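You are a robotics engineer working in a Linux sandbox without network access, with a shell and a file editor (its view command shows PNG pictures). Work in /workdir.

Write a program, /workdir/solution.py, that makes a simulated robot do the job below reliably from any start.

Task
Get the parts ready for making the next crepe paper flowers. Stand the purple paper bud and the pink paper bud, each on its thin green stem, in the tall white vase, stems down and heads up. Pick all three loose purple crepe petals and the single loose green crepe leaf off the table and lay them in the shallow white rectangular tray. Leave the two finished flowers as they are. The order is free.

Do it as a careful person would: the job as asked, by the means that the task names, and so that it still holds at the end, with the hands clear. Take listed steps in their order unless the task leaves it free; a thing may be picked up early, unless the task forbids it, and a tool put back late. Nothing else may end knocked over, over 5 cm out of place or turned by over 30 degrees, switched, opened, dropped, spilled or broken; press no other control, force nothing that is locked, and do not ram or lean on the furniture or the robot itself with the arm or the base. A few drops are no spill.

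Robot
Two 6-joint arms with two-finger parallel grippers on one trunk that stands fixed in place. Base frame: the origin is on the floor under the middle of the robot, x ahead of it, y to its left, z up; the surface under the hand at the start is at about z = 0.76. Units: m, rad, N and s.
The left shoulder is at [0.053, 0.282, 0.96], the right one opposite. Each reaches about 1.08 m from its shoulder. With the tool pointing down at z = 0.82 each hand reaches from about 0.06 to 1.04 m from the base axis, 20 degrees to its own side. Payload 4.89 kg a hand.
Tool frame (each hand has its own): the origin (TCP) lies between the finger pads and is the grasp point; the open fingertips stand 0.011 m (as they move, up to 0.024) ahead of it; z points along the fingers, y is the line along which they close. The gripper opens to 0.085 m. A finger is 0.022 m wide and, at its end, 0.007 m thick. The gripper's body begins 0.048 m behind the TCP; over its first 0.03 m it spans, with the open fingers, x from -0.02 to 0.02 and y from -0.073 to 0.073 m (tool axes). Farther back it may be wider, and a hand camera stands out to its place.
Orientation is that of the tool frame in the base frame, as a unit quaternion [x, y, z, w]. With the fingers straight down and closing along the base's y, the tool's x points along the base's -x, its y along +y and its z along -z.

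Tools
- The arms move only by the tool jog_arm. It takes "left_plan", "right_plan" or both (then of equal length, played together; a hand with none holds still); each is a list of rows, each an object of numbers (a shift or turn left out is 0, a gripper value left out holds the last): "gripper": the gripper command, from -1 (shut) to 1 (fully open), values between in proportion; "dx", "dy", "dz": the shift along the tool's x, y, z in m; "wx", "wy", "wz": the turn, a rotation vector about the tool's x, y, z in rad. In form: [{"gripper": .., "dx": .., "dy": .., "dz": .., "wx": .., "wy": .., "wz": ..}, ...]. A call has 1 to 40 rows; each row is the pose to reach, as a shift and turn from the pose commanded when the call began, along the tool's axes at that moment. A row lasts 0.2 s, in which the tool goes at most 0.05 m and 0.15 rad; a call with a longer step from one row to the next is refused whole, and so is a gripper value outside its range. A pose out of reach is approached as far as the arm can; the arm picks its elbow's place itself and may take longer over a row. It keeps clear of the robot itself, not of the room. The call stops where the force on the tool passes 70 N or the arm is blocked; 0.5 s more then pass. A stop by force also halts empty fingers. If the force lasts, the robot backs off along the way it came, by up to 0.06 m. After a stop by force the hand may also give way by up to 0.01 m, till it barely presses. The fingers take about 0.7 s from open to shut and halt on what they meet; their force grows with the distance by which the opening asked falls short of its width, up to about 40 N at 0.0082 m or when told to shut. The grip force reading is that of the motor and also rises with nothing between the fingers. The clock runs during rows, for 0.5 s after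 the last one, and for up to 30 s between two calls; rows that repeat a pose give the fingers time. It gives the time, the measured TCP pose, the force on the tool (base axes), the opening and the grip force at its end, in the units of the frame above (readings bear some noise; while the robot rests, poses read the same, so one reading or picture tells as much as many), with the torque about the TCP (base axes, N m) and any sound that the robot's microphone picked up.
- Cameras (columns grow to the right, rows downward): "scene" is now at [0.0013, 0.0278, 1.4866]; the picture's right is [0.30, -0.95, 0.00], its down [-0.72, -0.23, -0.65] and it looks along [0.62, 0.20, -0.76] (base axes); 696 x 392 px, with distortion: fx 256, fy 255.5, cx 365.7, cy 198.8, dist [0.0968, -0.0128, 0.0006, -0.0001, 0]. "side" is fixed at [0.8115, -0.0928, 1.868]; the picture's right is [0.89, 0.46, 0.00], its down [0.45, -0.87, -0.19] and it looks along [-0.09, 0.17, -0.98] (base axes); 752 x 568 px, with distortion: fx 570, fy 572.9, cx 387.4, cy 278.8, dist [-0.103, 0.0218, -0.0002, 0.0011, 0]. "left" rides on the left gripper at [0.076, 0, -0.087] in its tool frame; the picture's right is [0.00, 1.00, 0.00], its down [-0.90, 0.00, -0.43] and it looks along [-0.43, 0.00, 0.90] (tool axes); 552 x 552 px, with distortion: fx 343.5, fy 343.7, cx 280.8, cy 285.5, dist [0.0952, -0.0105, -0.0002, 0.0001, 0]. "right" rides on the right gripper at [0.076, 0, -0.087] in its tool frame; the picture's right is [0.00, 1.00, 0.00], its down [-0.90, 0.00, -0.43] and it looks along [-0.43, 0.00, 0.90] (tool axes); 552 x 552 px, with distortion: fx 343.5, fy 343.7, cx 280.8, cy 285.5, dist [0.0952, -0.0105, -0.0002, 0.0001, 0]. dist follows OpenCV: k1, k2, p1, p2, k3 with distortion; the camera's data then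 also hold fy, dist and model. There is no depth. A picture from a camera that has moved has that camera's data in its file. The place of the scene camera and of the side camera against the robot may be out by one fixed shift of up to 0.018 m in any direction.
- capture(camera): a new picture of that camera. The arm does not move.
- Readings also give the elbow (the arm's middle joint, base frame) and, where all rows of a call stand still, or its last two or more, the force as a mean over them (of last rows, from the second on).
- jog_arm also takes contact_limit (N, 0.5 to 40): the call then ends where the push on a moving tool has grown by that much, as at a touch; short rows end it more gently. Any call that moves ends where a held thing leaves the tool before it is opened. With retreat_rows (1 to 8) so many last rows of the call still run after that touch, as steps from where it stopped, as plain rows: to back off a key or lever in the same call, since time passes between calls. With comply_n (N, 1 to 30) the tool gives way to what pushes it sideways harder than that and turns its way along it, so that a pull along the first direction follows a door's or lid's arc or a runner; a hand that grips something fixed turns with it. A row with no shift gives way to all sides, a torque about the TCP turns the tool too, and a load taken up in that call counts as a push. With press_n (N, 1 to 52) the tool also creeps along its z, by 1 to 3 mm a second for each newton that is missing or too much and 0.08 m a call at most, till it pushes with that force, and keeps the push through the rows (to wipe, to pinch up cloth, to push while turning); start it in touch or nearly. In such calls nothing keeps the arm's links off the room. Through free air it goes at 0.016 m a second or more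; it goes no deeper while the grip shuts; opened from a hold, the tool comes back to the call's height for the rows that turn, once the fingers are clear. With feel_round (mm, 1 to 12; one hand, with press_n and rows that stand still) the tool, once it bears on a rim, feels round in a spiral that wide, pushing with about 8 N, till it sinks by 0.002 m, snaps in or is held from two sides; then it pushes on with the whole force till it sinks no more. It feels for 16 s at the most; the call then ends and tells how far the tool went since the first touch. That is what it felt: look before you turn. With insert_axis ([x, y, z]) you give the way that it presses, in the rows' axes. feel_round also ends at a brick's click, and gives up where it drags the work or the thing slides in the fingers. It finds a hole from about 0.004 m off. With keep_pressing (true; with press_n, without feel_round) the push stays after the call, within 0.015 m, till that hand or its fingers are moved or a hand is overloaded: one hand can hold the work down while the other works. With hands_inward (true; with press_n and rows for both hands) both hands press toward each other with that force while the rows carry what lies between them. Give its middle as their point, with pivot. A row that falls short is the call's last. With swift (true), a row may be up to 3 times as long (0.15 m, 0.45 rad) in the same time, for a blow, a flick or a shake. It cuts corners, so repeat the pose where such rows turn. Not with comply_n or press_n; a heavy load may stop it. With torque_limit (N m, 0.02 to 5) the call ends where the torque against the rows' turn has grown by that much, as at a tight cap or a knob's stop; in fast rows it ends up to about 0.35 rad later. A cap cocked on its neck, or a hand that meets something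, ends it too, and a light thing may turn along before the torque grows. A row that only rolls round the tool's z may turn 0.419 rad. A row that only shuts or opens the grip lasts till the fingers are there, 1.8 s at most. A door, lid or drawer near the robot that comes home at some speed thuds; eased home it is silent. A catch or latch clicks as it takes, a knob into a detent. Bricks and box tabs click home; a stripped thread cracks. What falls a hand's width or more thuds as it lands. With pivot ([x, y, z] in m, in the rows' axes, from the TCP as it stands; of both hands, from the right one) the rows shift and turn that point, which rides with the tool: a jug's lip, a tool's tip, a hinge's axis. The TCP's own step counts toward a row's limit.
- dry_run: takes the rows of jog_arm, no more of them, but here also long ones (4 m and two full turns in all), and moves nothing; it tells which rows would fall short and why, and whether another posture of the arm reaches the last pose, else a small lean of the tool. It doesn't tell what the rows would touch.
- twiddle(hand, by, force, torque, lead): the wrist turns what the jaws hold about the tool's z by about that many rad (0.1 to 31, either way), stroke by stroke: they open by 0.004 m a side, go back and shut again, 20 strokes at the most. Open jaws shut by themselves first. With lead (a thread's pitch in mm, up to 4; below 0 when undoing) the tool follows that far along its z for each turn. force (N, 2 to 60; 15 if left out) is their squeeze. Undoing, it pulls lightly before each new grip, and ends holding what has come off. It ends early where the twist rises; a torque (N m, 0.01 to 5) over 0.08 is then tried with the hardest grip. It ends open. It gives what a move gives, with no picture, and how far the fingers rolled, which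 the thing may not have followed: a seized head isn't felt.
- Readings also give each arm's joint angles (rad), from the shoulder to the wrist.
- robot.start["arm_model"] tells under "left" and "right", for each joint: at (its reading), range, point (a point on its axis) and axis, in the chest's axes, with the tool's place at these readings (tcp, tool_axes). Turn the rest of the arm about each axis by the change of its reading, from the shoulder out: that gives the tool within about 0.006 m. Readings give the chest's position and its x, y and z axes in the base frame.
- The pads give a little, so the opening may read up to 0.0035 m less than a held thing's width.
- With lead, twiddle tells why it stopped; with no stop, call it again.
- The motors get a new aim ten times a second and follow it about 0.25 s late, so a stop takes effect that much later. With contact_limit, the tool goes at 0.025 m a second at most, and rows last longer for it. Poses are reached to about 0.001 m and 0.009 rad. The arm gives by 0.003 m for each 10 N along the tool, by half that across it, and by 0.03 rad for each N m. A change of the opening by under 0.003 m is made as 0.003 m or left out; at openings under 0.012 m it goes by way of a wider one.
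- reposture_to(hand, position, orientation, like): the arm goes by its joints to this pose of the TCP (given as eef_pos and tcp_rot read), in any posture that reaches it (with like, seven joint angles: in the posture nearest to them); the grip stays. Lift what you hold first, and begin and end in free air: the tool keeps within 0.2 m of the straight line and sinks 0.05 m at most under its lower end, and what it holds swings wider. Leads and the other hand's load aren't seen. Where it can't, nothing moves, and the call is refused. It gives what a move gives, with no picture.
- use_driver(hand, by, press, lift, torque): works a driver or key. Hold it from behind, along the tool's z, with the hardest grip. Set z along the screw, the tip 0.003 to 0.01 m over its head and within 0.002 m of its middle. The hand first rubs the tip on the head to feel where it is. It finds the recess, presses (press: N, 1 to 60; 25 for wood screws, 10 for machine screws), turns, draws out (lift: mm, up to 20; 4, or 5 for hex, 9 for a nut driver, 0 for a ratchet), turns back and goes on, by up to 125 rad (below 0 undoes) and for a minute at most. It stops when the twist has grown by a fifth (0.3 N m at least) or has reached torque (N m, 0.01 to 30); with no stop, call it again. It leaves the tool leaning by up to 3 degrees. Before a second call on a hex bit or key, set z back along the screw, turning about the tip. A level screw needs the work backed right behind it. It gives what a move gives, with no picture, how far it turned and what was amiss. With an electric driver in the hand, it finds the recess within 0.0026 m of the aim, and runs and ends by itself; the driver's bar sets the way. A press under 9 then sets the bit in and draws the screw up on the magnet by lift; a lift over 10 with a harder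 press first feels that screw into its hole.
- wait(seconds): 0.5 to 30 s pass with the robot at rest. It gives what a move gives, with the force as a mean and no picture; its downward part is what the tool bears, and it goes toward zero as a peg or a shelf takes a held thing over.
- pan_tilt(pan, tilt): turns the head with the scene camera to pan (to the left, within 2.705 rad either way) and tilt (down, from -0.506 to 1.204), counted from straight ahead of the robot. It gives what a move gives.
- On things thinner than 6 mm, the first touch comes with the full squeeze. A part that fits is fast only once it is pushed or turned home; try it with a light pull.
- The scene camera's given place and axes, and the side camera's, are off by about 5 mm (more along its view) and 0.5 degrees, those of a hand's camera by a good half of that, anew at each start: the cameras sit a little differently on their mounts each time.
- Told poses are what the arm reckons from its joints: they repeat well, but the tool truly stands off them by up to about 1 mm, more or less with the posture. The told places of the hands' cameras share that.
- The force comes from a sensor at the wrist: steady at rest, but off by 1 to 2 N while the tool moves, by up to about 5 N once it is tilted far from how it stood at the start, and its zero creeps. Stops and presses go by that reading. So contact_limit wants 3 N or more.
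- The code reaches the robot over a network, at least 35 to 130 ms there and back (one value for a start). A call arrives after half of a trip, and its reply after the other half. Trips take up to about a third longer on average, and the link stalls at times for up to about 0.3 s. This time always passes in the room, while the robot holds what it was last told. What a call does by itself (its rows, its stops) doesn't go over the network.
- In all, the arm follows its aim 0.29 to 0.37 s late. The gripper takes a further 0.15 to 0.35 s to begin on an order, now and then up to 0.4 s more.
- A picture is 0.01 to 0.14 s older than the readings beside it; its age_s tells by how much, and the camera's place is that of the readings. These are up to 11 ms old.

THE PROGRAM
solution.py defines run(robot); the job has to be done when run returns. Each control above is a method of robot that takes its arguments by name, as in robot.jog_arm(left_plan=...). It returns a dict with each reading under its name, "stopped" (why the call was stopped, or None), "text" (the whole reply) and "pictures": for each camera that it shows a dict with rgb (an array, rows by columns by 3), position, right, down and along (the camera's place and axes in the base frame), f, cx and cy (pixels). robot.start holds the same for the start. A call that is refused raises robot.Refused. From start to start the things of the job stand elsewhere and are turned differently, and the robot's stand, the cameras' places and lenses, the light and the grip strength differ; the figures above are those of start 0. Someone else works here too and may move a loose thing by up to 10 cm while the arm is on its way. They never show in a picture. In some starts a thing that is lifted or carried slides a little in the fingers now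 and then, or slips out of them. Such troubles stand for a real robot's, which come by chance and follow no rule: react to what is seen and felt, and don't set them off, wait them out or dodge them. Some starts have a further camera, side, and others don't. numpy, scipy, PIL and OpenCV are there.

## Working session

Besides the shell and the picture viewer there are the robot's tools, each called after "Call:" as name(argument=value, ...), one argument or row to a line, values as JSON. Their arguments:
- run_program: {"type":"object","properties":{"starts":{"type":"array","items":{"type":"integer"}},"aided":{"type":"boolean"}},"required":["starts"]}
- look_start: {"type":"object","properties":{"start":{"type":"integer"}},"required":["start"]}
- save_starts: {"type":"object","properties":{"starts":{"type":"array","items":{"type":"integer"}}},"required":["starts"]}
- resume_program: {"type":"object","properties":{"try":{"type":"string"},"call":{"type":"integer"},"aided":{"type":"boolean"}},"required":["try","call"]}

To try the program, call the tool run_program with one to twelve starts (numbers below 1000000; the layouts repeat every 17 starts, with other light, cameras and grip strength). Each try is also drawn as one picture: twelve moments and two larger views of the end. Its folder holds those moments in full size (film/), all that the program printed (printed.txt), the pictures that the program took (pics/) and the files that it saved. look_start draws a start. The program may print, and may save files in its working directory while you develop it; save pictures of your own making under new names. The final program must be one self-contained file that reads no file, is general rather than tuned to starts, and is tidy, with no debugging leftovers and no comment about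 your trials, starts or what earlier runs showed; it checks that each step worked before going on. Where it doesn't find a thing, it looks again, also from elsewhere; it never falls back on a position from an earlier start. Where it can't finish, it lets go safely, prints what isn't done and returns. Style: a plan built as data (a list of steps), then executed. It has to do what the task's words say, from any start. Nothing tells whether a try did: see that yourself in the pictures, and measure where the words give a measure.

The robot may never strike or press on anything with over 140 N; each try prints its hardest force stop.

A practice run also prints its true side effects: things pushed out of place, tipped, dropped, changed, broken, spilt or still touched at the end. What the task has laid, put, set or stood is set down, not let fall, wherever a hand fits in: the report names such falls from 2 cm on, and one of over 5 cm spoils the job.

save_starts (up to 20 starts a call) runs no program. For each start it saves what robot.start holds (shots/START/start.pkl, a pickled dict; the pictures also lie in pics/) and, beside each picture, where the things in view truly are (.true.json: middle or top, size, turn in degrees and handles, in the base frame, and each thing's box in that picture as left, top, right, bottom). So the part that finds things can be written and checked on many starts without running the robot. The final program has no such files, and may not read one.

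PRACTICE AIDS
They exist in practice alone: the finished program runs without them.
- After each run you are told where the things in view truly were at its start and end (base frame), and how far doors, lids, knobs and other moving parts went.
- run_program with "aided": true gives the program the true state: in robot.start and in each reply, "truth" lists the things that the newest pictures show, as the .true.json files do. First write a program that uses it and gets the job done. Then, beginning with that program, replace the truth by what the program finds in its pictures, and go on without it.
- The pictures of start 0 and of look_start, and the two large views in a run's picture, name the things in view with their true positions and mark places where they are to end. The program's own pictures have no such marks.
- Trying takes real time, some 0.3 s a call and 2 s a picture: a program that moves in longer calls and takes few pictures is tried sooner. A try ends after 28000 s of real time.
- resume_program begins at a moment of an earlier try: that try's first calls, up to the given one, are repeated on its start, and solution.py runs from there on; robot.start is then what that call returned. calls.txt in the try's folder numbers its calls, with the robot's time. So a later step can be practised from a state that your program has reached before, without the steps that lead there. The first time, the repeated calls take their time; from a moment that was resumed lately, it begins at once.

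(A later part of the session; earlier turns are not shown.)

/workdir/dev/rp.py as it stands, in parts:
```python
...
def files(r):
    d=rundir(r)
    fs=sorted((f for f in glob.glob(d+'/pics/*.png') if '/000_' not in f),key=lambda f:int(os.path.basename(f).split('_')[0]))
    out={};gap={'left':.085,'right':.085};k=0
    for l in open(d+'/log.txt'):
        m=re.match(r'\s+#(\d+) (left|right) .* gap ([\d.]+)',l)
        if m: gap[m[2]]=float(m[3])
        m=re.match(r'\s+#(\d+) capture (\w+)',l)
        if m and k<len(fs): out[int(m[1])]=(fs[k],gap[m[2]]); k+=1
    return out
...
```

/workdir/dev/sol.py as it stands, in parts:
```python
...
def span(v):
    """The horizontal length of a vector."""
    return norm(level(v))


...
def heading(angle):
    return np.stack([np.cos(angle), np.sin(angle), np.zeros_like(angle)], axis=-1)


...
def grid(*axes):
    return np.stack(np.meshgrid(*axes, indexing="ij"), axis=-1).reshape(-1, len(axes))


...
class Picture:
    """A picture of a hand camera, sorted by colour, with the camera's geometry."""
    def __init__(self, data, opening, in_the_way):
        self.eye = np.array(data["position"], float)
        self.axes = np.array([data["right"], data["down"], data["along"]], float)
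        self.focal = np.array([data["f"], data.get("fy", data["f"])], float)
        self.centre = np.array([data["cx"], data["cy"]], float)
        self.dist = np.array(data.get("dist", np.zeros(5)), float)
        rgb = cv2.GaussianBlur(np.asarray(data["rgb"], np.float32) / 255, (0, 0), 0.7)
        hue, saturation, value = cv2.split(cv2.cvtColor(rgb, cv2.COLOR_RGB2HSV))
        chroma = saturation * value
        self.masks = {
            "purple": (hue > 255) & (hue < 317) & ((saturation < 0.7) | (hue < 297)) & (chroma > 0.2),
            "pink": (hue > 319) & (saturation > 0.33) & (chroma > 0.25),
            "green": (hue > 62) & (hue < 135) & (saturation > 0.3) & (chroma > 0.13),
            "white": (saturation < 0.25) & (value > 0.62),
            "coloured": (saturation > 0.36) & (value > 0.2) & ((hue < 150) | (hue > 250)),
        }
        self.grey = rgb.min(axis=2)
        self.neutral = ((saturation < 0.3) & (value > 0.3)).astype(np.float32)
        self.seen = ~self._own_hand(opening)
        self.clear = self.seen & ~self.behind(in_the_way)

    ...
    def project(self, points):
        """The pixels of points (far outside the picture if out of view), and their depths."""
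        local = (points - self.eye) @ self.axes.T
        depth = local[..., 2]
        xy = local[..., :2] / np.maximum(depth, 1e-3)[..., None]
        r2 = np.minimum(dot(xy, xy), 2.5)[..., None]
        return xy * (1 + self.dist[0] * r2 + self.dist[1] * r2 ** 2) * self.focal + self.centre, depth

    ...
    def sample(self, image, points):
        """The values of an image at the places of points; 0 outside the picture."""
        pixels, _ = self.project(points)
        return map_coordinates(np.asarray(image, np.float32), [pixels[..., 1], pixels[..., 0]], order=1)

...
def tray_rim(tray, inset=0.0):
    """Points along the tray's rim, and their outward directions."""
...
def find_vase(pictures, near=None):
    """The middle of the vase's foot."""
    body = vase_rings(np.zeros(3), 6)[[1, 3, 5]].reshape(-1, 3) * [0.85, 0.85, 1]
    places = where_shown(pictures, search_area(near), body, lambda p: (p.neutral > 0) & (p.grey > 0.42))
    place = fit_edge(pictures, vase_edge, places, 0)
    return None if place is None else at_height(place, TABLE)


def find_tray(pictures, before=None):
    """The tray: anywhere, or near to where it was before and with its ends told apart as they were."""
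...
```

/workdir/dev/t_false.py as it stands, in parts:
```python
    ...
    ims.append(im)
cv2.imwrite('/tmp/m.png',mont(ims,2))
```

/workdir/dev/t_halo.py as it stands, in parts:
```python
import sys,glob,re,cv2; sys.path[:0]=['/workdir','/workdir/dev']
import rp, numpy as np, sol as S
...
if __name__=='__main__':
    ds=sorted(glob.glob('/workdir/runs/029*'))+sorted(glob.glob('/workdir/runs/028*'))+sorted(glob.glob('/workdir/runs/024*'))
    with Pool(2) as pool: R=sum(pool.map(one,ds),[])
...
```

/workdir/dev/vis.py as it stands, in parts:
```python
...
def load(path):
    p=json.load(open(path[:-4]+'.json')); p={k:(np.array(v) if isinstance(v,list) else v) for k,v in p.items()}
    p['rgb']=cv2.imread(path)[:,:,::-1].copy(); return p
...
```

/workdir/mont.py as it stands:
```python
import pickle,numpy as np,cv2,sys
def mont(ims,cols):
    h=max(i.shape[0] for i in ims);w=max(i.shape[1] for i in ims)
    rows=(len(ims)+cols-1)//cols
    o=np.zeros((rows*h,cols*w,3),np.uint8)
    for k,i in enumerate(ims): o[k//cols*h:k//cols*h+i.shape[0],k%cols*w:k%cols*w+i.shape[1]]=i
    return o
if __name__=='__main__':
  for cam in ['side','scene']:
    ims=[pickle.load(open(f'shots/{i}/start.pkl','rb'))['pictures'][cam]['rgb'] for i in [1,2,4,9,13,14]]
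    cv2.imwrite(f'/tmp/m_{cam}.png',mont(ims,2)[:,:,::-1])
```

Call:
run_program(
  starts=[309,310,311,312,313,314,315,316,317,318,319,320],
  aided=false,
)

```text
start 309: the program ran to its end; ended at 391 s after 229 calls; force stops 0; side effects: none; picture: runs/030_start309/film.png
truly, at the start (base frame, m): paper bud middle [0.884, 0.076, 0.767], turned -88.0 degrees; tall vase middle [0.784, -0.054, 0.855], turned 74.0 degrees; paper bud middle [0.925, 0.081, 0.767], turned -91.0 degrees; crepe petal middle [0.837, -0.264, 0.761], its own corners [[0.824, -0.239, 0.762], [0.818, -0.279, 0.762], [0.853, -0.283, 0.762], [0.855, -0.242, 0.762]], 100% lying open; petal tray middle [0.449, 0.13, 0.771], turned 52.0 degrees; crepe petal middle [0.667, -0.018, 0.761], its own corners [[0.641, -0.03, 0.762], [0.681, -0.039, 0.762], [0.687, -0.003, 0.762], [0.646, 0.002, 0.761]], 100% lying open; crepe petal middle [0.763, 0.106, 0.761], its own corners [[0.741, 0.088, 0.762], [0.781, 0.089, 0.762], [0.778, 0.125, 0.762], [0.738, 0.12, 0.761]], 100% lying open; crepe leaf middle [0.6, -0.3, 0.762], its own corners [[0.557, -0.314, 0.76], [0.631, -0.314, 0.76], [0.63, -0.286, 0.766], [0.556, -0.29, 0.766]], 100% lying open
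truly, at the end (base frame, m): paper bud middle [0.793, -0.051, 0.888], turned 73.0 degrees; tall vase middle [0.784, -0.054, 0.855], turned 74.0 degrees; paper bud middle [0.792, -0.058, 0.888], turned 28.0 degrees; crepe petal middle [0.432, 0.09, 0.772], its own corners [[0.407, 0.098, 0.772], [0.433, 0.067, 0.765], [0.455, 0.091, 0.767], [0.423, 0.115, 0.774]], 98% lying open; petal tray middle [0.449, 0.13, 0.771], turned 52.0 degrees; crepe petal middle [0.458, 0.126, 0.779], its own corners [[0.432, 0.129, 0.774], [0.463, 0.103, 0.777], [0.481, 0.13, 0.776], [0.445, 0.149, 0.772]], 94% lying open; crepe petal middle [0.482, 0.162, 0.775], its own corners [[0.455, 0.159, 0.774], [0.491, 0.14, 0.776], [0.501, 0.17, 0.766], [0.462, 0.181, 0.769]], 92% lying open; crepe leaf middle [0.452, 0.131, 0.77], its own corners [[0.412, 0.113, 0.769], [0.484, 0.128, 0.777], [0.481, 0.146, 0.775], [0.408, 0.137, 0.767]], 100% lying open
truly, parts that move: glue gun switch turns from -12 (shut) to 12 (open) degrees: -12 at the start, -12 to -12 on the way, -12 at the end; glue gun trigger turns from 0 (shut) to 18 (open) degrees: -0 at the start, -0 to -0 on the way, -0 at the end; wire stand turns from 0 (shut) to 95 (open) degrees: 0.1 at the start, 0.1 to 0.1 on the way, 0.1 at the end; pliers handle turns from 0 (shut) to 24 (open) degrees: 12 at the start, 12 to 12 on the way, 12 at the end; top right bits cabinet drawer slides from 0 (shut) to 94 (open) mm: 0 at the start, 0 to 0 on the way, 0 at the end; second right bits cabinet drawer slides from 0 (shut) to 94 (open) mm: 0 at the start, 0 to 0 on the way, 0 at the end
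The petals and the leaf lie in the tray, and both buds stand in the vase.

start 310: the program ran to its end; ended at 382 s after 222 calls; force stops 0; side effects: none; picture: runs/030_start310/film.png
truly, at the start (base frame, m): paper bud middle [0.834, 0.126, 0.767], turned -88.0 degrees; tall vase middle [0.676, -0.106, 0.855], turned -166.0 degrees; paper bud middle [0.875, 0.131, 0.767], turned -91.0 degrees; crepe petal middle [0.787, -0.214, 0.761], its own corners [[0.774, -0.189, 0.762], [0.768, -0.229, 0.762], [0.803, -0.233, 0.762], [0.805, -0.192, 0.762]], 100% lying open; petal tray middle [0.467, 0.1, 0.771], turned -82.0 degrees; crepe petal middle [0.617, 0.032, 0.761], its own corners [[0.591, 0.02, 0.762], [0.631, 0.011, 0.762], [0.637, 0.047, 0.762], [0.596, 0.052, 0.761]], 100% lying open; crepe petal middle [0.713, 0.156, 0.761], its own corners [[0.691, 0.138, 0.762], [0.732, 0.139, 0.762], [0.728, 0.175, 0.762], [0.688, 0.17, 0.761]], 100% lying open; crepe leaf middle [0.55, -0.25, 0.762], its own corners [[0.507, -0.264, 0.76], [0.581, -0.264, 0.76], [0.58, -0.236, 0.766], [0.506, -0.24, 0.766]], 100% lying open
truly, at the end (base frame, m): paper bud middle [0.677, -0.1, 0.887], turned 92.0 degrees; tall vase middle [0.676, -0.106, 0.855], turned -166.0 degrees; paper bud middle [0.691, -0.099, 0.89], turned 68.0 degrees; crepe petal middle [0.462, 0.057, 0.774], its own corners [[0.484, 0.073, 0.774], [0.444, 0.071, 0.77], [0.45, 0.04, 0.766], [0.488, 0.052, 0.77]], 92% lying open; petal tray middle [0.467, 0.1, 0.771], turned -82.0 degrees; crepe petal middle [0.474, 0.106, 0.779], its own corners [[0.455, 0.088, 0.77], [0.494, 0.094, 0.779], [0.486, 0.126, 0.779], [0.449, 0.111, 0.77]], 94% lying open; crepe petal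 middle [0.469, 0.141, 0.776], its own corners [[0.449, 0.124, 0.77], [0.489, 0.128, 0.776], [0.483, 0.159, 0.771], [0.445, 0.145, 0.766]], 92% lying open; crepe leaf middle [0.462, 0.096, 0.769], its own corners [[0.452, 0.053, 0.768], [0.486, 0.118, 0.774], [0.465, 0.129, 0.77], [0.43, 0.065, 0.767]], 100% lying open
truly, parts that move: glue gun switch turns from -12 (shut) to 12 (open) degrees: -12 at the start, -12 to -12 on the way, -12 at the end; glue gun trigger turns from 0 (shut) to 18 (open) degrees: -0 at the start, -0 to -0 on the way, -0 at the end; wire stand turns from 0 (shut) to 95 (open) degrees: 0.1 at the start, 0.1 to 0.1 on the way, 0.1 at the end; top right bits cabinet drawer slides from 0 (shut) to 94 (open) mm: 0 at the start, 0 to 0 on the way, 0 at the end; second right bits cabinet drawer slides from 0 (shut) to 94 (open) mm: 0 at the start, 0 to 0 on the way, 0 at the end; third right bits cabinet drawer slides from 0 (shut) to 94 (open) mm: 0 at the start, 0 to 0 on the way, 0 at the end
The petals and the leaf lie in the tray, and both buds stand in the vase.

start 311: the program ran to its end; ended at 351 s after 214 calls; force stops 0; side effects: none; picture: runs/030_start311/film.png
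truly, at the start (base frame, m): paper bud middle [0.834, 0.176, 0.767], turned -88.0 degrees; tall vase middle [0.657, -0.103, 0.855], turned -37.0 degrees; paper bud middle [0.875, 0.181, 0.767], turned -91.0 degrees; crepe petal middle [0.787, -0.164, 0.761], its own corners [[0.774, -0.139, 0.762], [0.768, -0.179, 0.762], [0.803, -0.183, 0.762], [0.805, -0.142, 0.762]], 100% lying open; petal tray middle [0.417, 0.156, 0.771], turned -35.0 degrees; crepe petal middle [0.617, 0.082, 0.761], its own corners [[0.591, 0.071, 0.762], [0.631, 0.061, 0.762], [0.637, 0.097, 0.762], [0.596, 0.102, 0.761]], 100% lying open; crepe petal middle [0.713, 0.206, 0.761], its own corners [[0.691, 0.188, 0.762], [0.731, 0.19, 0.762], [0.728, 0.225, 0.762], [0.688, 0.22, 0.761]], 100% lying open; crepe leaf middle [0.55, -0.2, 0.762], its own corners [[0.507, -0.214, 0.76], [0.581, -0.213, 0.76], [0.58, -0.186, 0.766], [0.507, -0.19, 0.766]], 100% lying open
truly, at the end (base frame, m): paper bud middle [0.662, -0.099, 0.887], turned 60.0 degrees; tall vase middle [0.657, -0.103, 0.855], turned -37.0 degrees; paper bud middle [0.658, -0.097, 0.891], turned -11.0 degrees; crepe petal middle [0.379, 0.171, 0.775], its own corners [[0.382, 0.195, 0.764], [0.356, 0.165, 0.774], [0.382, 0.148, 0.776], [0.4, 0.183, 0.765]], 88% lying open; petal tray middle [0.416, 0.155, 0.771], turned -35.0 degrees; crepe petal middle [0.418, 0.168, 0.773], its own corners [[0.416, 0.141, 0.773], [0.439, 0.174, 0.765], [0.411, 0.189, 0.764], [0.396, 0.152, 0.773]], 95% lying open; crepe petal middle [0.451, 0.144, 0.775], its own corners [[0.445, 0.119, 0.769], [0.474, 0.147, 0.768], [0.448, 0.167, 0.774], [0.427, 0.132, 0.774]], 96% lying open; crepe leaf middle [0.423, 0.157, 0.769], its own corners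 [[0.381, 0.146, 0.772], [0.454, 0.145, 0.771], [0.452, 0.172, 0.764], [0.379, 0.164, 0.769]], 100% lying open
truly, parts that move: glue gun switch turns from -12 (shut) to 12 (open) degrees: -12 at the start, -12 to -12 on the way, -12 at the end; glue gun trigger turns from 0 (shut) to 18 (open) degrees: -0 at the start, -0 to -0 on the way, -0 at the end; wire stand turns from 0 (shut) to 95 (open) degrees: 0.1 at the start, 0.1 to 0.1 on the way, 0.1 at the end; top right bits cabinet drawer slides from 0 (shut) to 94 (open) mm: 0 at the start, 0 to 0 on the way, 0 at the end; second right bits cabinet drawer slides from 0 (shut) to 94 (open) mm: 0 at the start, 0 to 0 on the way, 0 at the end; third right bits cabinet drawer slides from 0 (shut) to 94 (open) mm: 0 at the start, 0 to 0 on the way, 0 at the end
The petals and the leaf lie in the tray, and both buds stand in the vase.

start 312: the program ran to its end; ended at 394 s after 227 calls; force stops 0; side effects: none; picture: runs/030_start312/film.png
truly, at the start (base frame, m): paper bud middle [0.934, 0.126, 0.767], turned -88.0 degrees; tall vase middle [0.768, -0.057, 0.855], turned 60.0 degrees; paper bud middle [0.975, 0.131, 0.767], turned -91.0 degrees; crepe petal middle [0.887, -0.214, 0.761], its own corners [[0.874, -0.189, 0.762], [0.868, -0.229, 0.762], [0.903, -0.233, 0.762], [0.905, -0.192, 0.762]], 100% lying open; petal tray middle [0.541, -0.017, 0.771], turned -16.0 degrees; crepe petal middle [0.717, 0.032, 0.761], its own corners [[0.691, 0.021, 0.762], [0.731, 0.011, 0.762], [0.737, 0.047, 0.762], [0.696, 0.052, 0.761]], 100% lying open; crepe petal middle [0.813, 0.156, 0.761], its own corners [[0.791, 0.138, 0.762], [0.831, 0.14, 0.762], [0.828, 0.175, 0.762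], [0.788, 0.17, 0.761]], 100% lying open; crepe leaf middle [0.65, -0.25, 0.762], its own corners [[0.607, -0.264, 0.76], [0.681, -0.263, 0.76], [0.68, -0.236, 0.766], [0.607, -0.24, 0.766]], 100% lying open
truly, at the end (base frame, m): paper bud middle [0.773, -0.049, 0.888], turned 80.0 degrees; tall vase middle [0.769, -0.056, 0.855], turned 63.0 degrees; paper bud middle [0.774, -0.061, 0.887], turned -14.0 degrees; crepe petal middle [0.535, -0.027, 0.772], its own corners [[0.536, -0.001, 0.771], [0.514, -0.034, 0.766], [0.542, -0.049, 0.765], [0.556, -0.011, 0.77]], 90% lying open; petal tray middle [0.541, -0.017, 0.771], turned -16.0 degrees; crepe petal middle [0.576, -0.02, 0.773], its own corners [[0.58, -0.045, 0.765], [0.597, -0.009, 0.771], [0.565, 0.001, 0.773], [0.558, -0.039, 0.767]], 95% lying open; crepe petal middle [0.509, -0.001, 0.777], its own corners [[0.514, -0.024, 0.765], [0.529, 0.012, 0.776], [0.497, 0.02, 0.779], [0.492, -0.019, 0.768]], 92% lying open; crepe leaf middle [0.537, -0.007, 0.769], its own corners [[0.499, -0.029, 0.765], [0.571, -0.011, 0.769], [0.564, 0.013, 0.773], [0.493, -0.006, 0.769]], 100% lying open
truly, parts that move: glue gun switch turns from -12 (shut) to 12 (open) degrees: -12 at the start, -12 to -12 on the way, -12 at the end; glue gun trigger turns from 0 (shut) to 18 (open) degrees: -0 at the start, -0 to -0 on the way, -0 at the end; wire stand turns from 0 (shut) to 95 (open) degrees: 0.1 at the start, 0.1 to 0.1 on the way, 0.1 at the end; pliers handle turns from 0 (shut) to 24 (open) degrees: 12 at the start, 12 to 12 on the way, 12 at the end; top right bits cabinet drawer slides from 0 (shut) to 94 (open) mm: 0 at the start, 0 to 0 on the way, 0 at the end
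The petals and the leaf lie in the tray, and both buds stand in the vase.

start 313: the program ran to its end; ended at 405 s after 226 calls; force stops 0; side effects: none; picture: runs/030_start313/film.png
truly, at the start (base frame, m): paper bud middle [0.934, 0.126, 0.767], turned -88.0 degrees; tall vase middle [0.791, -0.155, 0.855], turned 172.0 degrees; paper bud middle [0.975, 0.131, 0.767], turned -91.0 degrees; crepe petal middle [0.887, -0.214, 0.761], its own corners [[0.874, -0.189, 0.762], [0.868, -0.229, 0.762], [0.903, -0.233, 0.762], [0.905, -0.192, 0.762]], 100% lying open; petal tray middle [0.558, 0.065, 0.771], turned 111.0 degrees; crepe petal middle [0.717, 0.032, 0.761], its own corners [[0.691, 0.02, 0.762], [0.731, 0.011, 0.762], [0.737, 0.047, 0.762], [0.696, 0.052, 0.761]], 100% lying open; crepe petal middle [0.813, 0.156, 0.761], its own corners [[0.791, 0.138, 0.762], [0.832, 0.139, 0.762], [0.828, 0.175, 0.762], [0.788, 0.17, 0.761]], 100% lying open; crepe leaf middle [0.65, -0.25, 0.762], its own corners [[0.607, -0.264, 0.76], [0.681, -0.264, 0.76], [0.68, -0.236, 0.766], [0.606, -0.24, 0.766]], 100% lying open
truly, at the end (base frame, m): paper bud middle [0.796, -0.141, 0.89], turned 95.0 degrees; tall vase middle [0.791, -0.155, 0.855], turned 172.0 degrees; paper bud middle [0.801, -0.159, 0.889], turned -29.0 degrees; crepe petal middle [0.568, 0.07, 0.773], its own corners [[0.585, 0.09, 0.769], [0.547, 0.076, 0.767], [0.556, 0.051, 0.768], [0.595, 0.063, 0.77]], 97% lying open; petal tray middle [0.561, 0.064, 0.771], turned 111.0 degrees; crepe petal middle [0.584, 0.033, 0.777], its own corners [[0.563, 0.018, 0.768], [0.603, 0.022, 0.768], [0.596, 0.052, 0.776], [0.558, 0.039, 0.774]], 91% lying open; crepe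 petal middle [0.559, 0.105, 0.772], its own corners [[0.542, 0.084, 0.768], [0.581, 0.098, 0.766], [0.566, 0.127, 0.766], [0.532, 0.105, 0.768]], 96% lying open; crepe leaf middle [0.562, 0.056, 0.768], its own corners [[0.518, 0.064, 0.77], [0.584, 0.031, 0.775], [0.595, 0.052, 0.768], [0.53, 0.086, 0.765]], 100% lying open
truly, parts that move: glue gun switch turns from -12 (shut) to 12 (open) degrees: -12 at the start, -12 to -12 on the way, -12 at the end; glue gun trigger turns from 0 (shut) to 18 (open) degrees: -0 at the start, -0 to -0 on the way, -0 at the end; wire stand turns from 0 (shut) to 95 (open) degrees: 0.1 at the start, 0.1 to 0.1 on the way, 0.1 at the end; pliers handle turns from 0 (shut) to 24 (open) degrees: 12 at the start, 12 to 12 on the way, 12 at the end; second right bits cabinet drawer slides from 0 (shut) to 94 (open) mm: 0 at the start, 0 to 0 on the way, 0 at the end; bottom right bits cabinet drawer slides from 0 (shut) to 94 (open) mm: 0 at the start, 0 to 0 on the way, 0 at the end
The petals and the leaf lie in the tray, and both buds stand in the vase.

start 314: the program ran to its end; ended at 402 s after 246 calls; force stops 0; side effects: none; picture: runs/030_start314/film.png
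truly, at the start (base frame, m): paper bud middle [0.834, 0.126, 0.767], turned -88.0 degrees; tall vase middle [0.673, -0.144, 0.855], turned -45.0 degrees; paper bud middle [0.875, 0.131, 0.767], turned -91.0 degrees; crepe petal middle [0.787, -0.214, 0.761], its own corners [[0.774, -0.189, 0.762], [0.768, -0.229, 0.762], [0.803, -0.233, 0.762], [0.805, -0.192, 0.762]], 100% lying open; petal tray middle [0.555, 0.212, 0.771], turned 25.0 degrees; crepe petal middle [0.617, 0.032, 0.761], its own corners [[0.591, 0.02, 0.762], [0.631, 0.011, 0.762], [0.637, 0.047, 0.762], [0.596, 0.052, 0.761]], 100% lying open; crepe petal middle [0.713, 0.156, 0.761], its own corners [[0.691, 0.138, 0.762], [0.732, 0.139, 0.762], [0.728, 0.175, 0.762], [0.688, 0.17, 0.761]], 100% lying open; crepe leaf middle [0.55, -0.25, 0.762], its own corners [[0.507, -0.264, 0.76], [0.581, -0.264, 0.76], [0.58, -0.236, 0.766], [0.506, -0.24, 0.766]], 100% lying open
truly, at the end (base frame, m): paper bud middle [0.682, -0.142, 0.887], turned 61.0 degrees; tall vase middle [0.673, -0.144, 0.855], turned -45.0 degrees; paper bud middle [0.677, -0.154, 0.889], turned -37.0 degrees; crepe petal middle [0.601, 0.218, 0.771], its own corners [[0.576, 0.228, 0.768], [0.6, 0.195, 0.766], [0.624, 0.217, 0.766], [0.593, 0.243, 0.768]], 97% lying open; petal tray middle [0.555, 0.212, 0.771], turned 25.0 degrees; crepe petal middle [0.557, 0.193, 0.772], its own corners [[0.545, 0.217, 0.77], [0.54, 0.177, 0.766], [0.573, 0.178, 0.765], [0.568, 0.218, 0.77]], 95% lying open; crepe petal middle [0.518, 0.203, 0.773], its own corners [[0.532, 0.182, 0.768], [0.533, 0.222, 0.772], [0.5, 0.218, 0.768], [0.509, 0.178, 0.767]], 94% lying open; crepe leaf middle [0.546, 0.206, 0.769], its own corners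 [[0.535, 0.163, 0.766], [0.571, 0.227, 0.771], [0.549, 0.24, 0.771], [0.513, 0.175, 0.768]], 100% lying open
truly, parts that move: glue gun switch turns from -12 (shut) to 12 (open) degrees: -12 at the start, -12 to -12 on the way, -12 at the end; glue gun trigger turns from 0 (shut) to 18 (open) degrees: -0 at the start, -0 to -0 on the way, -0 at the end; wire stand turns from 0 (shut) to 95 (open) degrees: 0.1 at the start, 0.1 to 0.1 on the way, 0.1 at the end; top right bits cabinet drawer slides from 0 (shut) to 94 (open) mm: 0 at the start, 0 to 0 on the way, 0 at the end; second right bits cabinet drawer slides from 0 (shut) to 94 (open) mm: 0 at the start, 0 to 0 on the way, 0 at the end; third right bits cabinet drawer slides from 0 (shut) to 94 (open) mm: 0 at the start, 0 to 0 on the way, 0 at the end
The petals and the leaf lie in the tray, and both buds stand in the vase.

start 315: the program ran to its end; ended at 347 s after 215 calls; force stops 0; side effects: none; picture: runs/030_start315/film.png
truly, at the start (base frame, m): paper bud middle [0.784, -0.024, 0.767], turned -88.0 degrees; tall vase middle [0.858, -0.219, 0.855], turned 176.0 degrees; paper bud middle [0.825, -0.019, 0.767], turned -91.0 degrees; crepe petal middle [0.737, -0.364, 0.761], its own corners [[0.724, -0.339, 0.762], [0.718, -0.379, 0.762], [0.753, -0.383, 0.762], [0.755, -0.342, 0.762]], 100% lying open; petal tray middle [0.524, -0.248, 0.771], turned -12.0 degrees; crepe petal middle [0.567, -0.118, 0.761], its own corners [[0.541, -0.129, 0.762], [0.581, -0.139, 0.762], [0.587, -0.103, 0.762], [0.546, -0.098, 0.761]], 100% lying open; crepe petal middle [0.663, 0.006, 0.761], its own corners [[0.641, -0.012, 0.762], [0.681, -0.01, 0.762], [0.678, 0.025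, 0.762], [0.638, 0.02, 0.761]], 100% lying open; crepe leaf middle [0.5, -0.4, 0.762], its own corners [[0.457, -0.414, 0.76], [0.531, -0.413, 0.76], [0.53, -0.386, 0.766], [0.457, -0.39, 0.766]], 100% lying open
truly, at the end (base frame, m): paper bud middle [0.865, -0.206, 0.89], turned 84.0 degrees; tall vase middle [0.858, -0.219, 0.855], turned 177.0 degrees; paper bud middle [0.865, -0.216, 0.887], turned -17.0 degrees; crepe petal middle [0.573, -0.272, 0.771], its own corners [[0.56, -0.248, 0.77], [0.558, -0.288, 0.765], [0.59, -0.287, 0.765], [0.583, -0.247, 0.769]], 95% lying open; petal tray middle [0.524, -0.248, 0.771], turned -12.0 degrees; crepe petal middle [0.529, -0.261, 0.775], its own corners [[0.519, -0.236, 0.776], [0.513, -0.275, 0.765], [0.545, -0.276, 0.767], [0.539, -0.237, 0.776]], 88% lying open; crepe petal middle [0.485, -0.225, 0.772], its own corners [[0.493, -0.25, 0.77], [0.503, -0.211, 0.766], [0.472, -0.207, 0.765], [0.471, -0.248, 0.77]], 93% lying open; crepe leaf middle [0.527, -0.251, 0.77], its own corners [[0.495, -0.28, 0.764], [0.559, -0.245, 0.77], [0.549, -0.226, 0.776], [0.483, -0.259, 0.771]], 100% lying open
truly, parts that move: glue gun trigger turns from 0 (shut) to 18 (open) degrees: -0 at the start, -0 to -0 on the way, -0 at the end; glue gun switch turns from -12 (shut) to 12 (open) degrees: -12 at the start, -12 to -12 on the way, -12 at the end; wire stand turns from 0 (shut) to 95 (open) degrees: 0.1 at the start, 0.1 to 0.1 on the way, 0.1 at the end; pliers handle turns from 0 (shut) to 24 (open) degrees: 12 at the start, 12 to 12 on the way, 12 at the end; top right bits cabinet drawer slides from 0 (shut) to 94 (open) mm: 0 at the start, 0 to 0 on the way, 0 at the end; second third bits cabinet drawer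 slides from 0 (shut) to 94 (open) mm: 0 at the start, 0 to 0 on the way, 0 at the end; second right bits cabinet drawer slides from 0 (shut) to 94 (open) mm: 0 at the start, 0 to 0 on the way, 0 at the end; third right bits cabinet drawer slides from 0 (shut) to 94 (open) mm: 0 at the start, 0 to 0 on the way, 0 at the end
The petals and the leaf lie in the tray, and both buds stand in the vase.

start 316: the program ran to its end; ended at 375 s after 213 calls; force stops 0; side effects: none; picture: runs/030_start316/film.png
truly, at the start (base frame, m): paper bud middle [0.834, 0.126, 0.767], turned -88.0 degrees; tall vase middle [0.726, -0.331, 0.855], turned -104.0 degrees; paper bud middle [0.875, 0.131, 0.767], turned -91.0 degrees; crepe petal middle [0.787, -0.214, 0.761], its own corners [[0.774, -0.189, 0.762], [0.768, -0.229, 0.762], [0.803, -0.233, 0.762], [0.805, -0.192, 0.762]], 100% lying open; petal tray middle [0.482, -0.087, 0.771], turned 77.0 degrees; crepe petal middle [0.617, 0.032, 0.761], its own corners [[0.591, 0.02, 0.762], [0.631, 0.011, 0.762], [0.637, 0.047, 0.762], [0.596, 0.052, 0.761]], 100% lying open; crepe petal middle [0.713, 0.156, 0.761], its own corners [[0.691, 0.138, 0.762], [0.732, 0.139, 0.762], [0.728, 0.175, 0.762], [0.688, 0.17, 0.761]], 100% lying open; crepe leaf middle [0.55, -0.25, 0.762], its own corners [[0.507, -0.264, 0.76], [0.581, -0.264, 0.76], [0.58, -0.236, 0.766], [0.506, -0.24, 0.766]], 100% lying open
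truly, at the end (base frame, m): paper bud middle [0.733, -0.321, 0.89], turned 78.0 degrees; tall vase middle [0.726, -0.331, 0.855], turned -104.0 degrees; paper bud middle [0.732, -0.332, 0.887], turned 12.0 degrees; crepe petal middle [0.485, -0.042, 0.772], its own corners [[0.511, -0.045, 0.768], [0.478, -0.021, 0.766], [0.463, -0.048, 0.767], [0.5, -0.063, 0.767]], 92% lying open; petal tray middle [0.482, -0.087, 0.771], turned 77.0 degrees; crepe petal middle [0.496, -0.091, 0.777], its own corners [[0.47, -0.097, 0.775], [0.509, -0.109, 0.769], [0.515, -0.077, 0.773], [0.474, -0.075, 0.778]], 96% lying open; crepe petal middle [0.483, -0.132, 0.772], its own corners [[0.459, -0.142, 0.766], [0.499, -0.148, 0.768], [0.5, -0.116, 0.77], [0.46, -0.119, 0.767]], 98% lying open; crepe leaf middle [0.478, -0.102, 0.769], its own corners [[0.451, -0.137, 0.764], [0.51, -0.093, 0.77], [0.498, -0.077, 0.775], [0.437, -0.118, 0.773]], 100% lying open
truly, parts that move: glue gun switch turns from -12 (shut) to 12 (open) degrees: -12 at the start, -12 to -12 on the way, -12 at the end; glue gun trigger turns from 0 (shut) to 18 (open) degrees: -0 at the start, -0 to -0 on the way, -0 at the end; wire stand turns from 0 (shut) to 95 (open) degrees: 0.1 at the start, 0.1 to 0.1 on the way, 0.1 at the end; pliers handle turns from 0 (shut) to 24 (open) degrees: 12 at the start, 12 to 12 on the way, 12 at the end; top right bits cabinet drawer slides from 0 (shut) to 94 (open) mm: 0 at the start, 0 to 0 on the way, 0 at the end; second right bits cabinet drawer slides from 0 (shut) to 94 (open) mm: 0 at the start, 0 to 0 on the way, 0 at the end; top third bits cabinet drawer slides from 0 (shut) to 94 (open) mm: 0 at the start, 0 to 0 on the way, 0 at the end; third right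 bits cabinet drawer slides from 0 (shut) to 94 (open) mm: 0 at the start, 0 to 0 on the way, 0 at the end
The petals and the leaf lie in the tray, and both buds stand in the vase.

start 317: the program ran to its end; ended at 374 s after 216 calls; force stops 0; side effects: none; picture: runs/030_start317/film.png
truly, at the start (base frame, m): paper bud middle [0.884, 0.026, 0.767], turned -88.0 degrees; tall vase middle [0.698, -0.195, 0.855], turned -32.0 degrees; paper bud middle [0.925, 0.031, 0.767], turned -91.0 degrees; crepe petal middle [0.837, -0.314, 0.761], its own corners [[0.824, -0.289, 0.762], [0.818, -0.329, 0.762], [0.853, -0.333, 0.762], [0.855, -0.292, 0.762]], 100% lying open; petal tray middle [0.502, 0.059, 0.771], turned 3.0 degrees; crepe petal middle [0.667, -0.068, 0.761], its own corners [[0.641, -0.08, 0.762], [0.681, -0.089, 0.762], [0.687, -0.053, 0.762], [0.646, -0.048, 0.761]], 100% lying open; crepe petal middle [0.763, 0.056, 0.761], its own corners [[0.741, 0.038, 0.762], [0.781, 0.039, 0.762], [0.778, 0.075, 0.762], [0.738, 0.07, 0.761]], 100% lying open; crepe leaf middle [0.6, -0.35, 0.762], its own corners [[0.557, -0.364, 0.76], [0.631, -0.364, 0.76], [0.63, -0.336, 0.766], [0.556, -0.34, 0.766]], 100% lying open
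truly, at the end (base frame, m): paper bud middle [0.704, -0.191, 0.887], turned 69.0 degrees; tall vase middle [0.698, -0.195, 0.855], turned -32.0 degrees; paper bud middle [0.7, -0.189, 0.891], turned -11.0 degrees; crepe petal middle [0.533, 0.054, 0.779], its own corners [[0.524, 0.077, 0.768], [0.518, 0.037, 0.775], [0.549, 0.037, 0.781], [0.547, 0.076, 0.773]], 93% lying open; petal tray middle [0.502, 0.059, 0.771], turned 3.0 degrees; crepe petal middle [0.496, 0.051, 0.776], its own corners [[0.489, 0.075, 0.766], [0.478, 0.036, 0.773], [0.51, 0.032, 0.777], [0.511, 0.072, 0.768]], 88% lying open; crepe petal middle [0.46, 0.068, 0.772], its own corners [[0.476, 0.047, 0.77], [0.474, 0.087, 0.767], [0.441, 0.08, 0.765], [0.453, 0.042, 0.77]], 95% lying open; crepe leaf middle [0.5, 0.055, 0.769], its own corners [[0.458, 0.043, 0.769], [0.532, 0.045, 0.773], [0.531, 0.07, 0.768], [0.457, 0.067, 0.765]], 100% lying open
truly, parts that move: glue gun switch turns from -12 (shut) to 12 (open) degrees: -12 at the start, -12 to -12 on the way, -12 at the end; glue gun trigger turns from 0 (shut) to 18 (open) degrees: -0 at the start, -0 to -0 on the way, -0 at the end; wire stand turns from 0 (shut) to 95 (open) degrees: 0.1 at the start, 0.1 to 0.1 on the way, 0.1 at the end; pliers handle turns from 0 (shut) to 24 (open) degrees: 12 at the start, 12 to 12 on the way, 12 at the end; top right bits cabinet drawer slides from 0 (shut) to 94 (open) mm: 0 at the start, 0 to 0 on the way, 0 at the end; second right bits cabinet drawer slides from 0 (shut) to 94 (open) mm: 0 at the start, 0 to 0 on the way, 0 at the end; bottom right bits cabinet drawer slides from 0 (shut) to 94 (open) mm: 0 at the start, 0 to 0 on the way, 0 at the end; third right bits cabinet drawer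 slides from 0 (shut) to 94 (open) mm: 0 at the start, 0 to 0 on the way, 0 at the end
The petals and the leaf lie in the tray, and both buds stand in the vase.

start 318: the program ran to its end; ended at 374 s after 221 calls; force stops 0; side effects: none; picture: runs/030_start318/film.png
truly, at the start (base frame, m): paper bud middle [0.884, 0.076, 0.767], turned -88.0 degrees; tall vase middle [0.68, -0.151, 0.855], turned 149.0 degrees; paper bud middle [0.925, 0.081, 0.767], turned -91.0 degrees; crepe petal middle [0.837, -0.264, 0.761], its own corners [[0.824, -0.239, 0.762], [0.818, -0.279, 0.762], [0.853, -0.283, 0.762], [0.855, -0.242, 0.762]], 100% lying open; petal tray middle [0.427, 0.141, 0.771], turned 22.0 degrees; crepe petal middle [0.667, -0.018, 0.761], its own corners [[0.641, -0.03, 0.762], [0.681, -0.039, 0.762], [0.687, -0.003, 0.762], [0.646, 0.002, 0.761]], 100% lying open; crepe petal middle [0.763, 0.106, 0.761], its own corners [[0.741, 0.088, 0.762], [0.781, 0.089, 0.762], [0.778, 0.125, 0.762], [0.738, 0.12, 0.761]], 100% lying open; crepe leaf middle [0.6, -0.3, 0.762], its own corners [[0.557, -0.314, 0.76], [0.631, -0.314, 0.76], [0.63, -0.286, 0.766], [0.556, -0.29, 0.766]], 100% lying open
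truly, at the end (base frame, m): paper bud middle [0.683, -0.135, 0.89], turned 107.0 degrees; tall vase middle [0.681, -0.15, 0.855], turned 152.0 degrees; paper bud middle [0.687, -0.148, 0.887], turned -12.0 degrees; crepe petal middle [0.433, 0.127, 0.778], its own corners [[0.417, 0.148, 0.782], [0.42, 0.11, 0.77], [0.451, 0.117, 0.767], [0.439, 0.153, 0.781]], 91% lying open; petal tray middle [0.427, 0.141, 0.771], turned 22.0 degrees; crepe petal middle [0.439, 0.144, 0.771], its own corners [[0.445, 0.17, 0.769], [0.415, 0.142, 0.767], [0.441, 0.121, 0.766], [0.463, 0.154, 0.768]], 100% lying open; crepe petal middle [0.39, 0.142, 0.773], its own corners [[0.409, 0.124, 0.77], [0.4, 0.163, 0.768], [0.37, 0.152, 0.766], [0.389, 0.115, 0.77]], 93% lying open; crepe leaf middle [0.427, 0.158, 0.768], its own corners [[0.401, 0.122, 0.768], [0.459, 0.167, 0.773], [0.443, 0.188, 0.768], [0.386, 0.141, 0.766]], 100% lying open
truly, parts that move: glue gun switch turns from -12 (shut) to 12 (open) degrees: -12 at the start, -12 to -12 on the way, -12 at the end; glue gun trigger turns from 0 (shut) to 18 (open) degrees: -0 at the start, -0 to -0 on the way, -0 at the end; wire stand turns from 0 (shut) to 95 (open) degrees: 0.1 at the start, 0.1 to 0.1 on the way, 0.1 at the end; pliers handle turns from 0 (shut) to 24 (open) degrees: 12 at the start, 12 to 12 on the way, 12 at the end; top right bits cabinet drawer slides from 0 (shut) to 94 (open) mm: 0 at the start, 0 to 0 on the way, 0 at the end; second right bits cabinet drawer slides from 0 (shut) to 94 (open) mm: 0 at the start, 0 to 0 on the way, 0 at the end
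The petals and the leaf lie in the tray, and both buds stand in the vase.

start 319: the program ran to its end; ended at 360 s after 218 calls; force stops 0; side effects: none; picture: runs/030_start319/film.png
truly, at the start (base frame, m): paper bud middle [0.784, 0.026, 0.767], turned -88.0 degrees; tall vase middle [0.425, -0.149, 0.855], turned -15.0 degrees; paper bud middle [0.825, 0.031, 0.767], turned -91.0 degrees; crepe petal middle [0.737, -0.314, 0.761], its own corners [[0.724, -0.289, 0.762], [0.718, -0.329, 0.762], [0.753, -0.333, 0.762], [0.755, -0.292, 0.762]], 100% lying open; petal tray middle [0.486, 0.072, 0.771], turned -113.0 degrees; crepe petal middle [0.567, -0.068, 0.761], its own corners [[0.541, -0.08, 0.762], [0.581, -0.089, 0.762], [0.587, -0.053, 0.762], [0.546, -0.048, 0.761]], 100% lying open; crepe petal middle [0.663, 0.056, 0.761], its own corners [[0.641, 0.038, 0.762], [0.681, 0.039, 0.762], [0.678, 0.075, 0.762], [0.638, 0.07, 0.761]], 100% lying open; crepe leaf middle [0.5, -0.35, 0.762], its own corners [[0.457, -0.364, 0.76], [0.531, -0.364, 0.76], [0.53, -0.336, 0.766], [0.456, -0.34, 0.766]], 100% lying open
truly, at the end (base frame, m): paper bud middle [0.429, -0.139, 0.888], turned 127.0 degrees; tall vase middle [0.425, -0.149, 0.855], turned -15.0 degrees; paper bud middle [0.426, -0.143, 0.89], turned 45.0 degrees; crepe petal middle [0.485, 0.037, 0.772], its own corners [[0.459, 0.032, 0.768], [0.496, 0.018, 0.767], [0.504, 0.048, 0.766], [0.464, 0.053, 0.768]], 92% lying open; petal tray middle [0.486, 0.072, 0.771], turned -113.0 degrees; crepe petal middle [0.495, 0.07, 0.776], its own corners [[0.469, 0.065, 0.775], [0.506, 0.052, 0.766], [0.515, 0.083, 0.774], [0.475, 0.088, 0.78]], 94% lying open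; crepe petal middle [0.487, 0.11, 0.774], its own corners [[0.513, 0.116, 0.77], [0.474, 0.129, 0.767], [0.469, 0.097, 0.769], [0.509, 0.095, 0.774]], 91% lying open; crepe leaf middle [0.48, 0.082, 0.769], its own corners [[0.45, 0.05, 0.768], [0.512, 0.089, 0.774], [0.5, 0.109, 0.771], [0.437, 0.071, 0.767]], 100% lying open
truly, parts that move: glue gun switch turns from -12 (shut) to 12 (open) degrees: -12 at the start, -12 to -12 on the way, -12 at the end; glue gun trigger turns from 0 (shut) to 18 (open) degrees: -0 at the start, -0 to -0 on the way, -0 at the end; wire stand turns from 0 (shut) to 95 (open) degrees: 0.1 at the start, 0.1 to 0.1 on the way, 0.1 at the end; pliers handle turns from 0 (shut) to 24 (open) degrees: 12 at the start, 12 to 12 on the way, 12 at the end; top right bits cabinet drawer slides from 0 (shut) to 94 (open) mm: 0 at the start, 0 to 0 on the way, 0 at the end; second right bits cabinet drawer slides from 0 (shut) to 94 (open) mm: 0 at the start, 0 to 0 on the way, 0 at the end; top third bits cabinet drawer slides from 0 (shut) to 94 (open) mm: 0 at the start, 0 to 0 on the way, 0 at the end; third right bits cabinet drawer slides from 0 (shut) to 94 (open) mm: 0 at the start, 0 to 0 on the way, 0 at the end
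The petals and the leaf lie in the tray, and both buds stand in the vase.

start 320: the program ran to its end; ended at 378 s after 225 calls; force stops 0; side effects: none; picture: runs/030_start320/film.png
truly, at the start (base frame, m): paper bud middle [0.884, 0.076, 0.767], turned -88.0 degrees; tall vase middle [0.775, 0.021, 0.855], turned 170.0 degrees; paper bud middle [0.925, 0.081, 0.767], turned -91.0 degrees; crepe petal middle [0.837, -0.264, 0.761], its own corners [[0.824, -0.239, 0.762], [0.818, -0.279, 0.762], [0.853, -0.283, 0.762], [0.855, -0.242, 0.762]], 100% lying open; petal tray middle [0.521, -0.122, 0.771], turned -64.0 degrees; crepe petal middle [0.667, -0.018, 0.761], its own corners [[0.641, -0.03, 0.762], [0.681, -0.039, 0.762], [0.687, -0.003, 0.762], [0.646, 0.002, 0.761]], 100% lying open; crepe petal middle [0.763, 0.106, 0.761], its own corners [[0.741, 0.088, 0.762], [0.781, 0.089, 0.762], [0.778, 0.125, 0.762], [0.738, 0.12, 0.761]], 100% lying open; crepe leaf middle [0.6, -0.3, 0.762], its own corners [[0.557, -0.314, 0.76], [0.631, -0.314, 0.76], [0.63, -0.286, 0.766], [0.556, -0.29, 0.766]], 100% lying open
truly, at the end (base frame, m): paper bud middle [0.779, 0.025, 0.887], turned 47.0 degrees; tall vase middle [0.775, 0.021, 0.855], turned 170.0 degrees; paper bud middle [0.768, 0.013, 0.889], turned -91.0 degrees; crepe petal middle [0.509, -0.127, 0.773], its own corners [[0.527, -0.107, 0.775], [0.489, -0.118, 0.766], [0.501, -0.147, 0.765], [0.535, -0.128, 0.773]], 92% lying open; petal tray middle [0.521, -0.122, 0.771], turned -64.0 degrees; crepe petal middle [0.548, -0.16, 0.772], its own corners [[0.525, -0.175, 0.765], [0.566, -0.174, 0.767], [0.561, -0.141, 0.773], [0.522, -0.15, 0.769]], 99% lying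 open; crepe petal middle [0.513, -0.085, 0.776], its own corners [[0.497, -0.107, 0.775], [0.535, -0.092, 0.775], [0.52, -0.065, 0.767], [0.487, -0.088, 0.77]], 93% lying open; crepe leaf middle [0.519, -0.12, 0.769], its own corners [[0.475, -0.117, 0.764], [0.544, -0.141, 0.77], [0.552, -0.118, 0.773], [0.483, -0.094, 0.77]], 100% lying open
truly, parts that move: glue gun switch turns from -12 (shut) to 12 (open) degrees: -12 at the start, -12 to -12 on the way, -12 at the end; glue gun trigger turns from 0 (shut) to 18 (open) degrees: -0 at the start, -0 to -0 on the way, -0 at the end; wire stand turns from 0 (shut) to 95 (open) degrees: 0.1 at the start, 0.1 to 0.1 on the way, 0.1 at the end; pliers handle turns from 0 (shut) to 24 (open) degrees: 12 at the start, 12 to 12 on the way, 12 at the end; top right bits cabinet drawer slides from 0 (shut) to 94 (open) mm: 0 at the start, 0 to 0 on the way, 0 at the end; second third bits cabinet drawer slides from 0 (shut) to 94 (open) mm: 0 at the start, 0 to 0 on the way, 0 at the end; second right bits cabinet drawer slides from 0 (shut) to 94 (open) mm: 0 at the start, 0 to 0 on the way, 0 at the end; top third bits cabinet drawer slides from 0 (shut) to 94 (open) mm: 0 at the start, 0 to 0 on the way, 0 at the end
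The petals and the leaf lie in the tray, and both buds stand in the vase.
```

```bash
cd /workdir && ls runs/030_start309/film; cat > dev/ends.py <<'E'
"""ends.py NNN -> per run: the tray as last seen from straight above, and the vase as last seen from the side"""
import sys,glob,os,re,cv2,numpy as np; sys.path[:0]=['/workdir','/workdir/dev']
from vis import load
from mont import mont
import sol as S
ims=[]
for d in sorted(glob.glob('/workdir/runs/'+sys.argv[1]+'*')):
    fs=sorted((f for f in glob.glob(d+'/pics/*.png') if '/000_' not in f),key=lambda f:int(os.path.basename(f).split('_')[0]))
    D=[load(f) for f in fs]; P=[S.Picture(x,.085,np.zeros((0,4))) for x in D[-4:]]
    tray=S.find_tray(P); vase=S.find_vase(P)
    best=max(range(4),key=lambda k:P[k].sample(P[k].seen,S.tray_rim(tray,-.01)[0]).sum()-10*S.span(P[k].eye-tray.middle))
    u=np.linspace(-.12,.12,260); g=S.grid(u,u)
    pts=tray.middle+g[:,1:]*S.heading(tray.yaw)-g[:,:1]*S.heading(tray.yaw+np.pi/2)+.02*S.UP
    px=P[best].project(pts)[0].reshape(260,260,2).astype(np.float32)
    a=cv2.remap(np.ascontiguousarray(D[-4+best]['rgb'][...,::-1]),px[...,0],px[...,1],cv2.INTER_CUBIC)
    cv2.putText(a,d[-3:],(3,16),0,.6,(0,255,255),2)
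    k=max(i for i in range(len(D)) if D[i]['along'][2]>-.85 and S.span(np.array(D[i]['position'])-vase)>.18)
    p=S.Picture(D[k],.085,np.zeros((0,4))); c,dep=p.project(vase+.14*S.UP); r=.16/dep*p.focal[0]
    M=np.array([[130/r,0,130-c[0]*130/r],[0,130/r,130-c[1]*130/r]])
    ims+=[a,cv2.warpAffine(np.ascontiguousarray(D[k]['rgb'][...,::-1]),M,(260,260))]
cv2.imwrite('/tmp/m.png',mont(ims,6))
E
python dev/ends.py 030
```

```text
00_0s.png
01_20s.png
02_51s.png
03_68s.png
04_95s.png
05_115s.png
06_149s.png
07_180s.png
08_230s.png
09_275s.png
10_348s.png
11_391s.png
```

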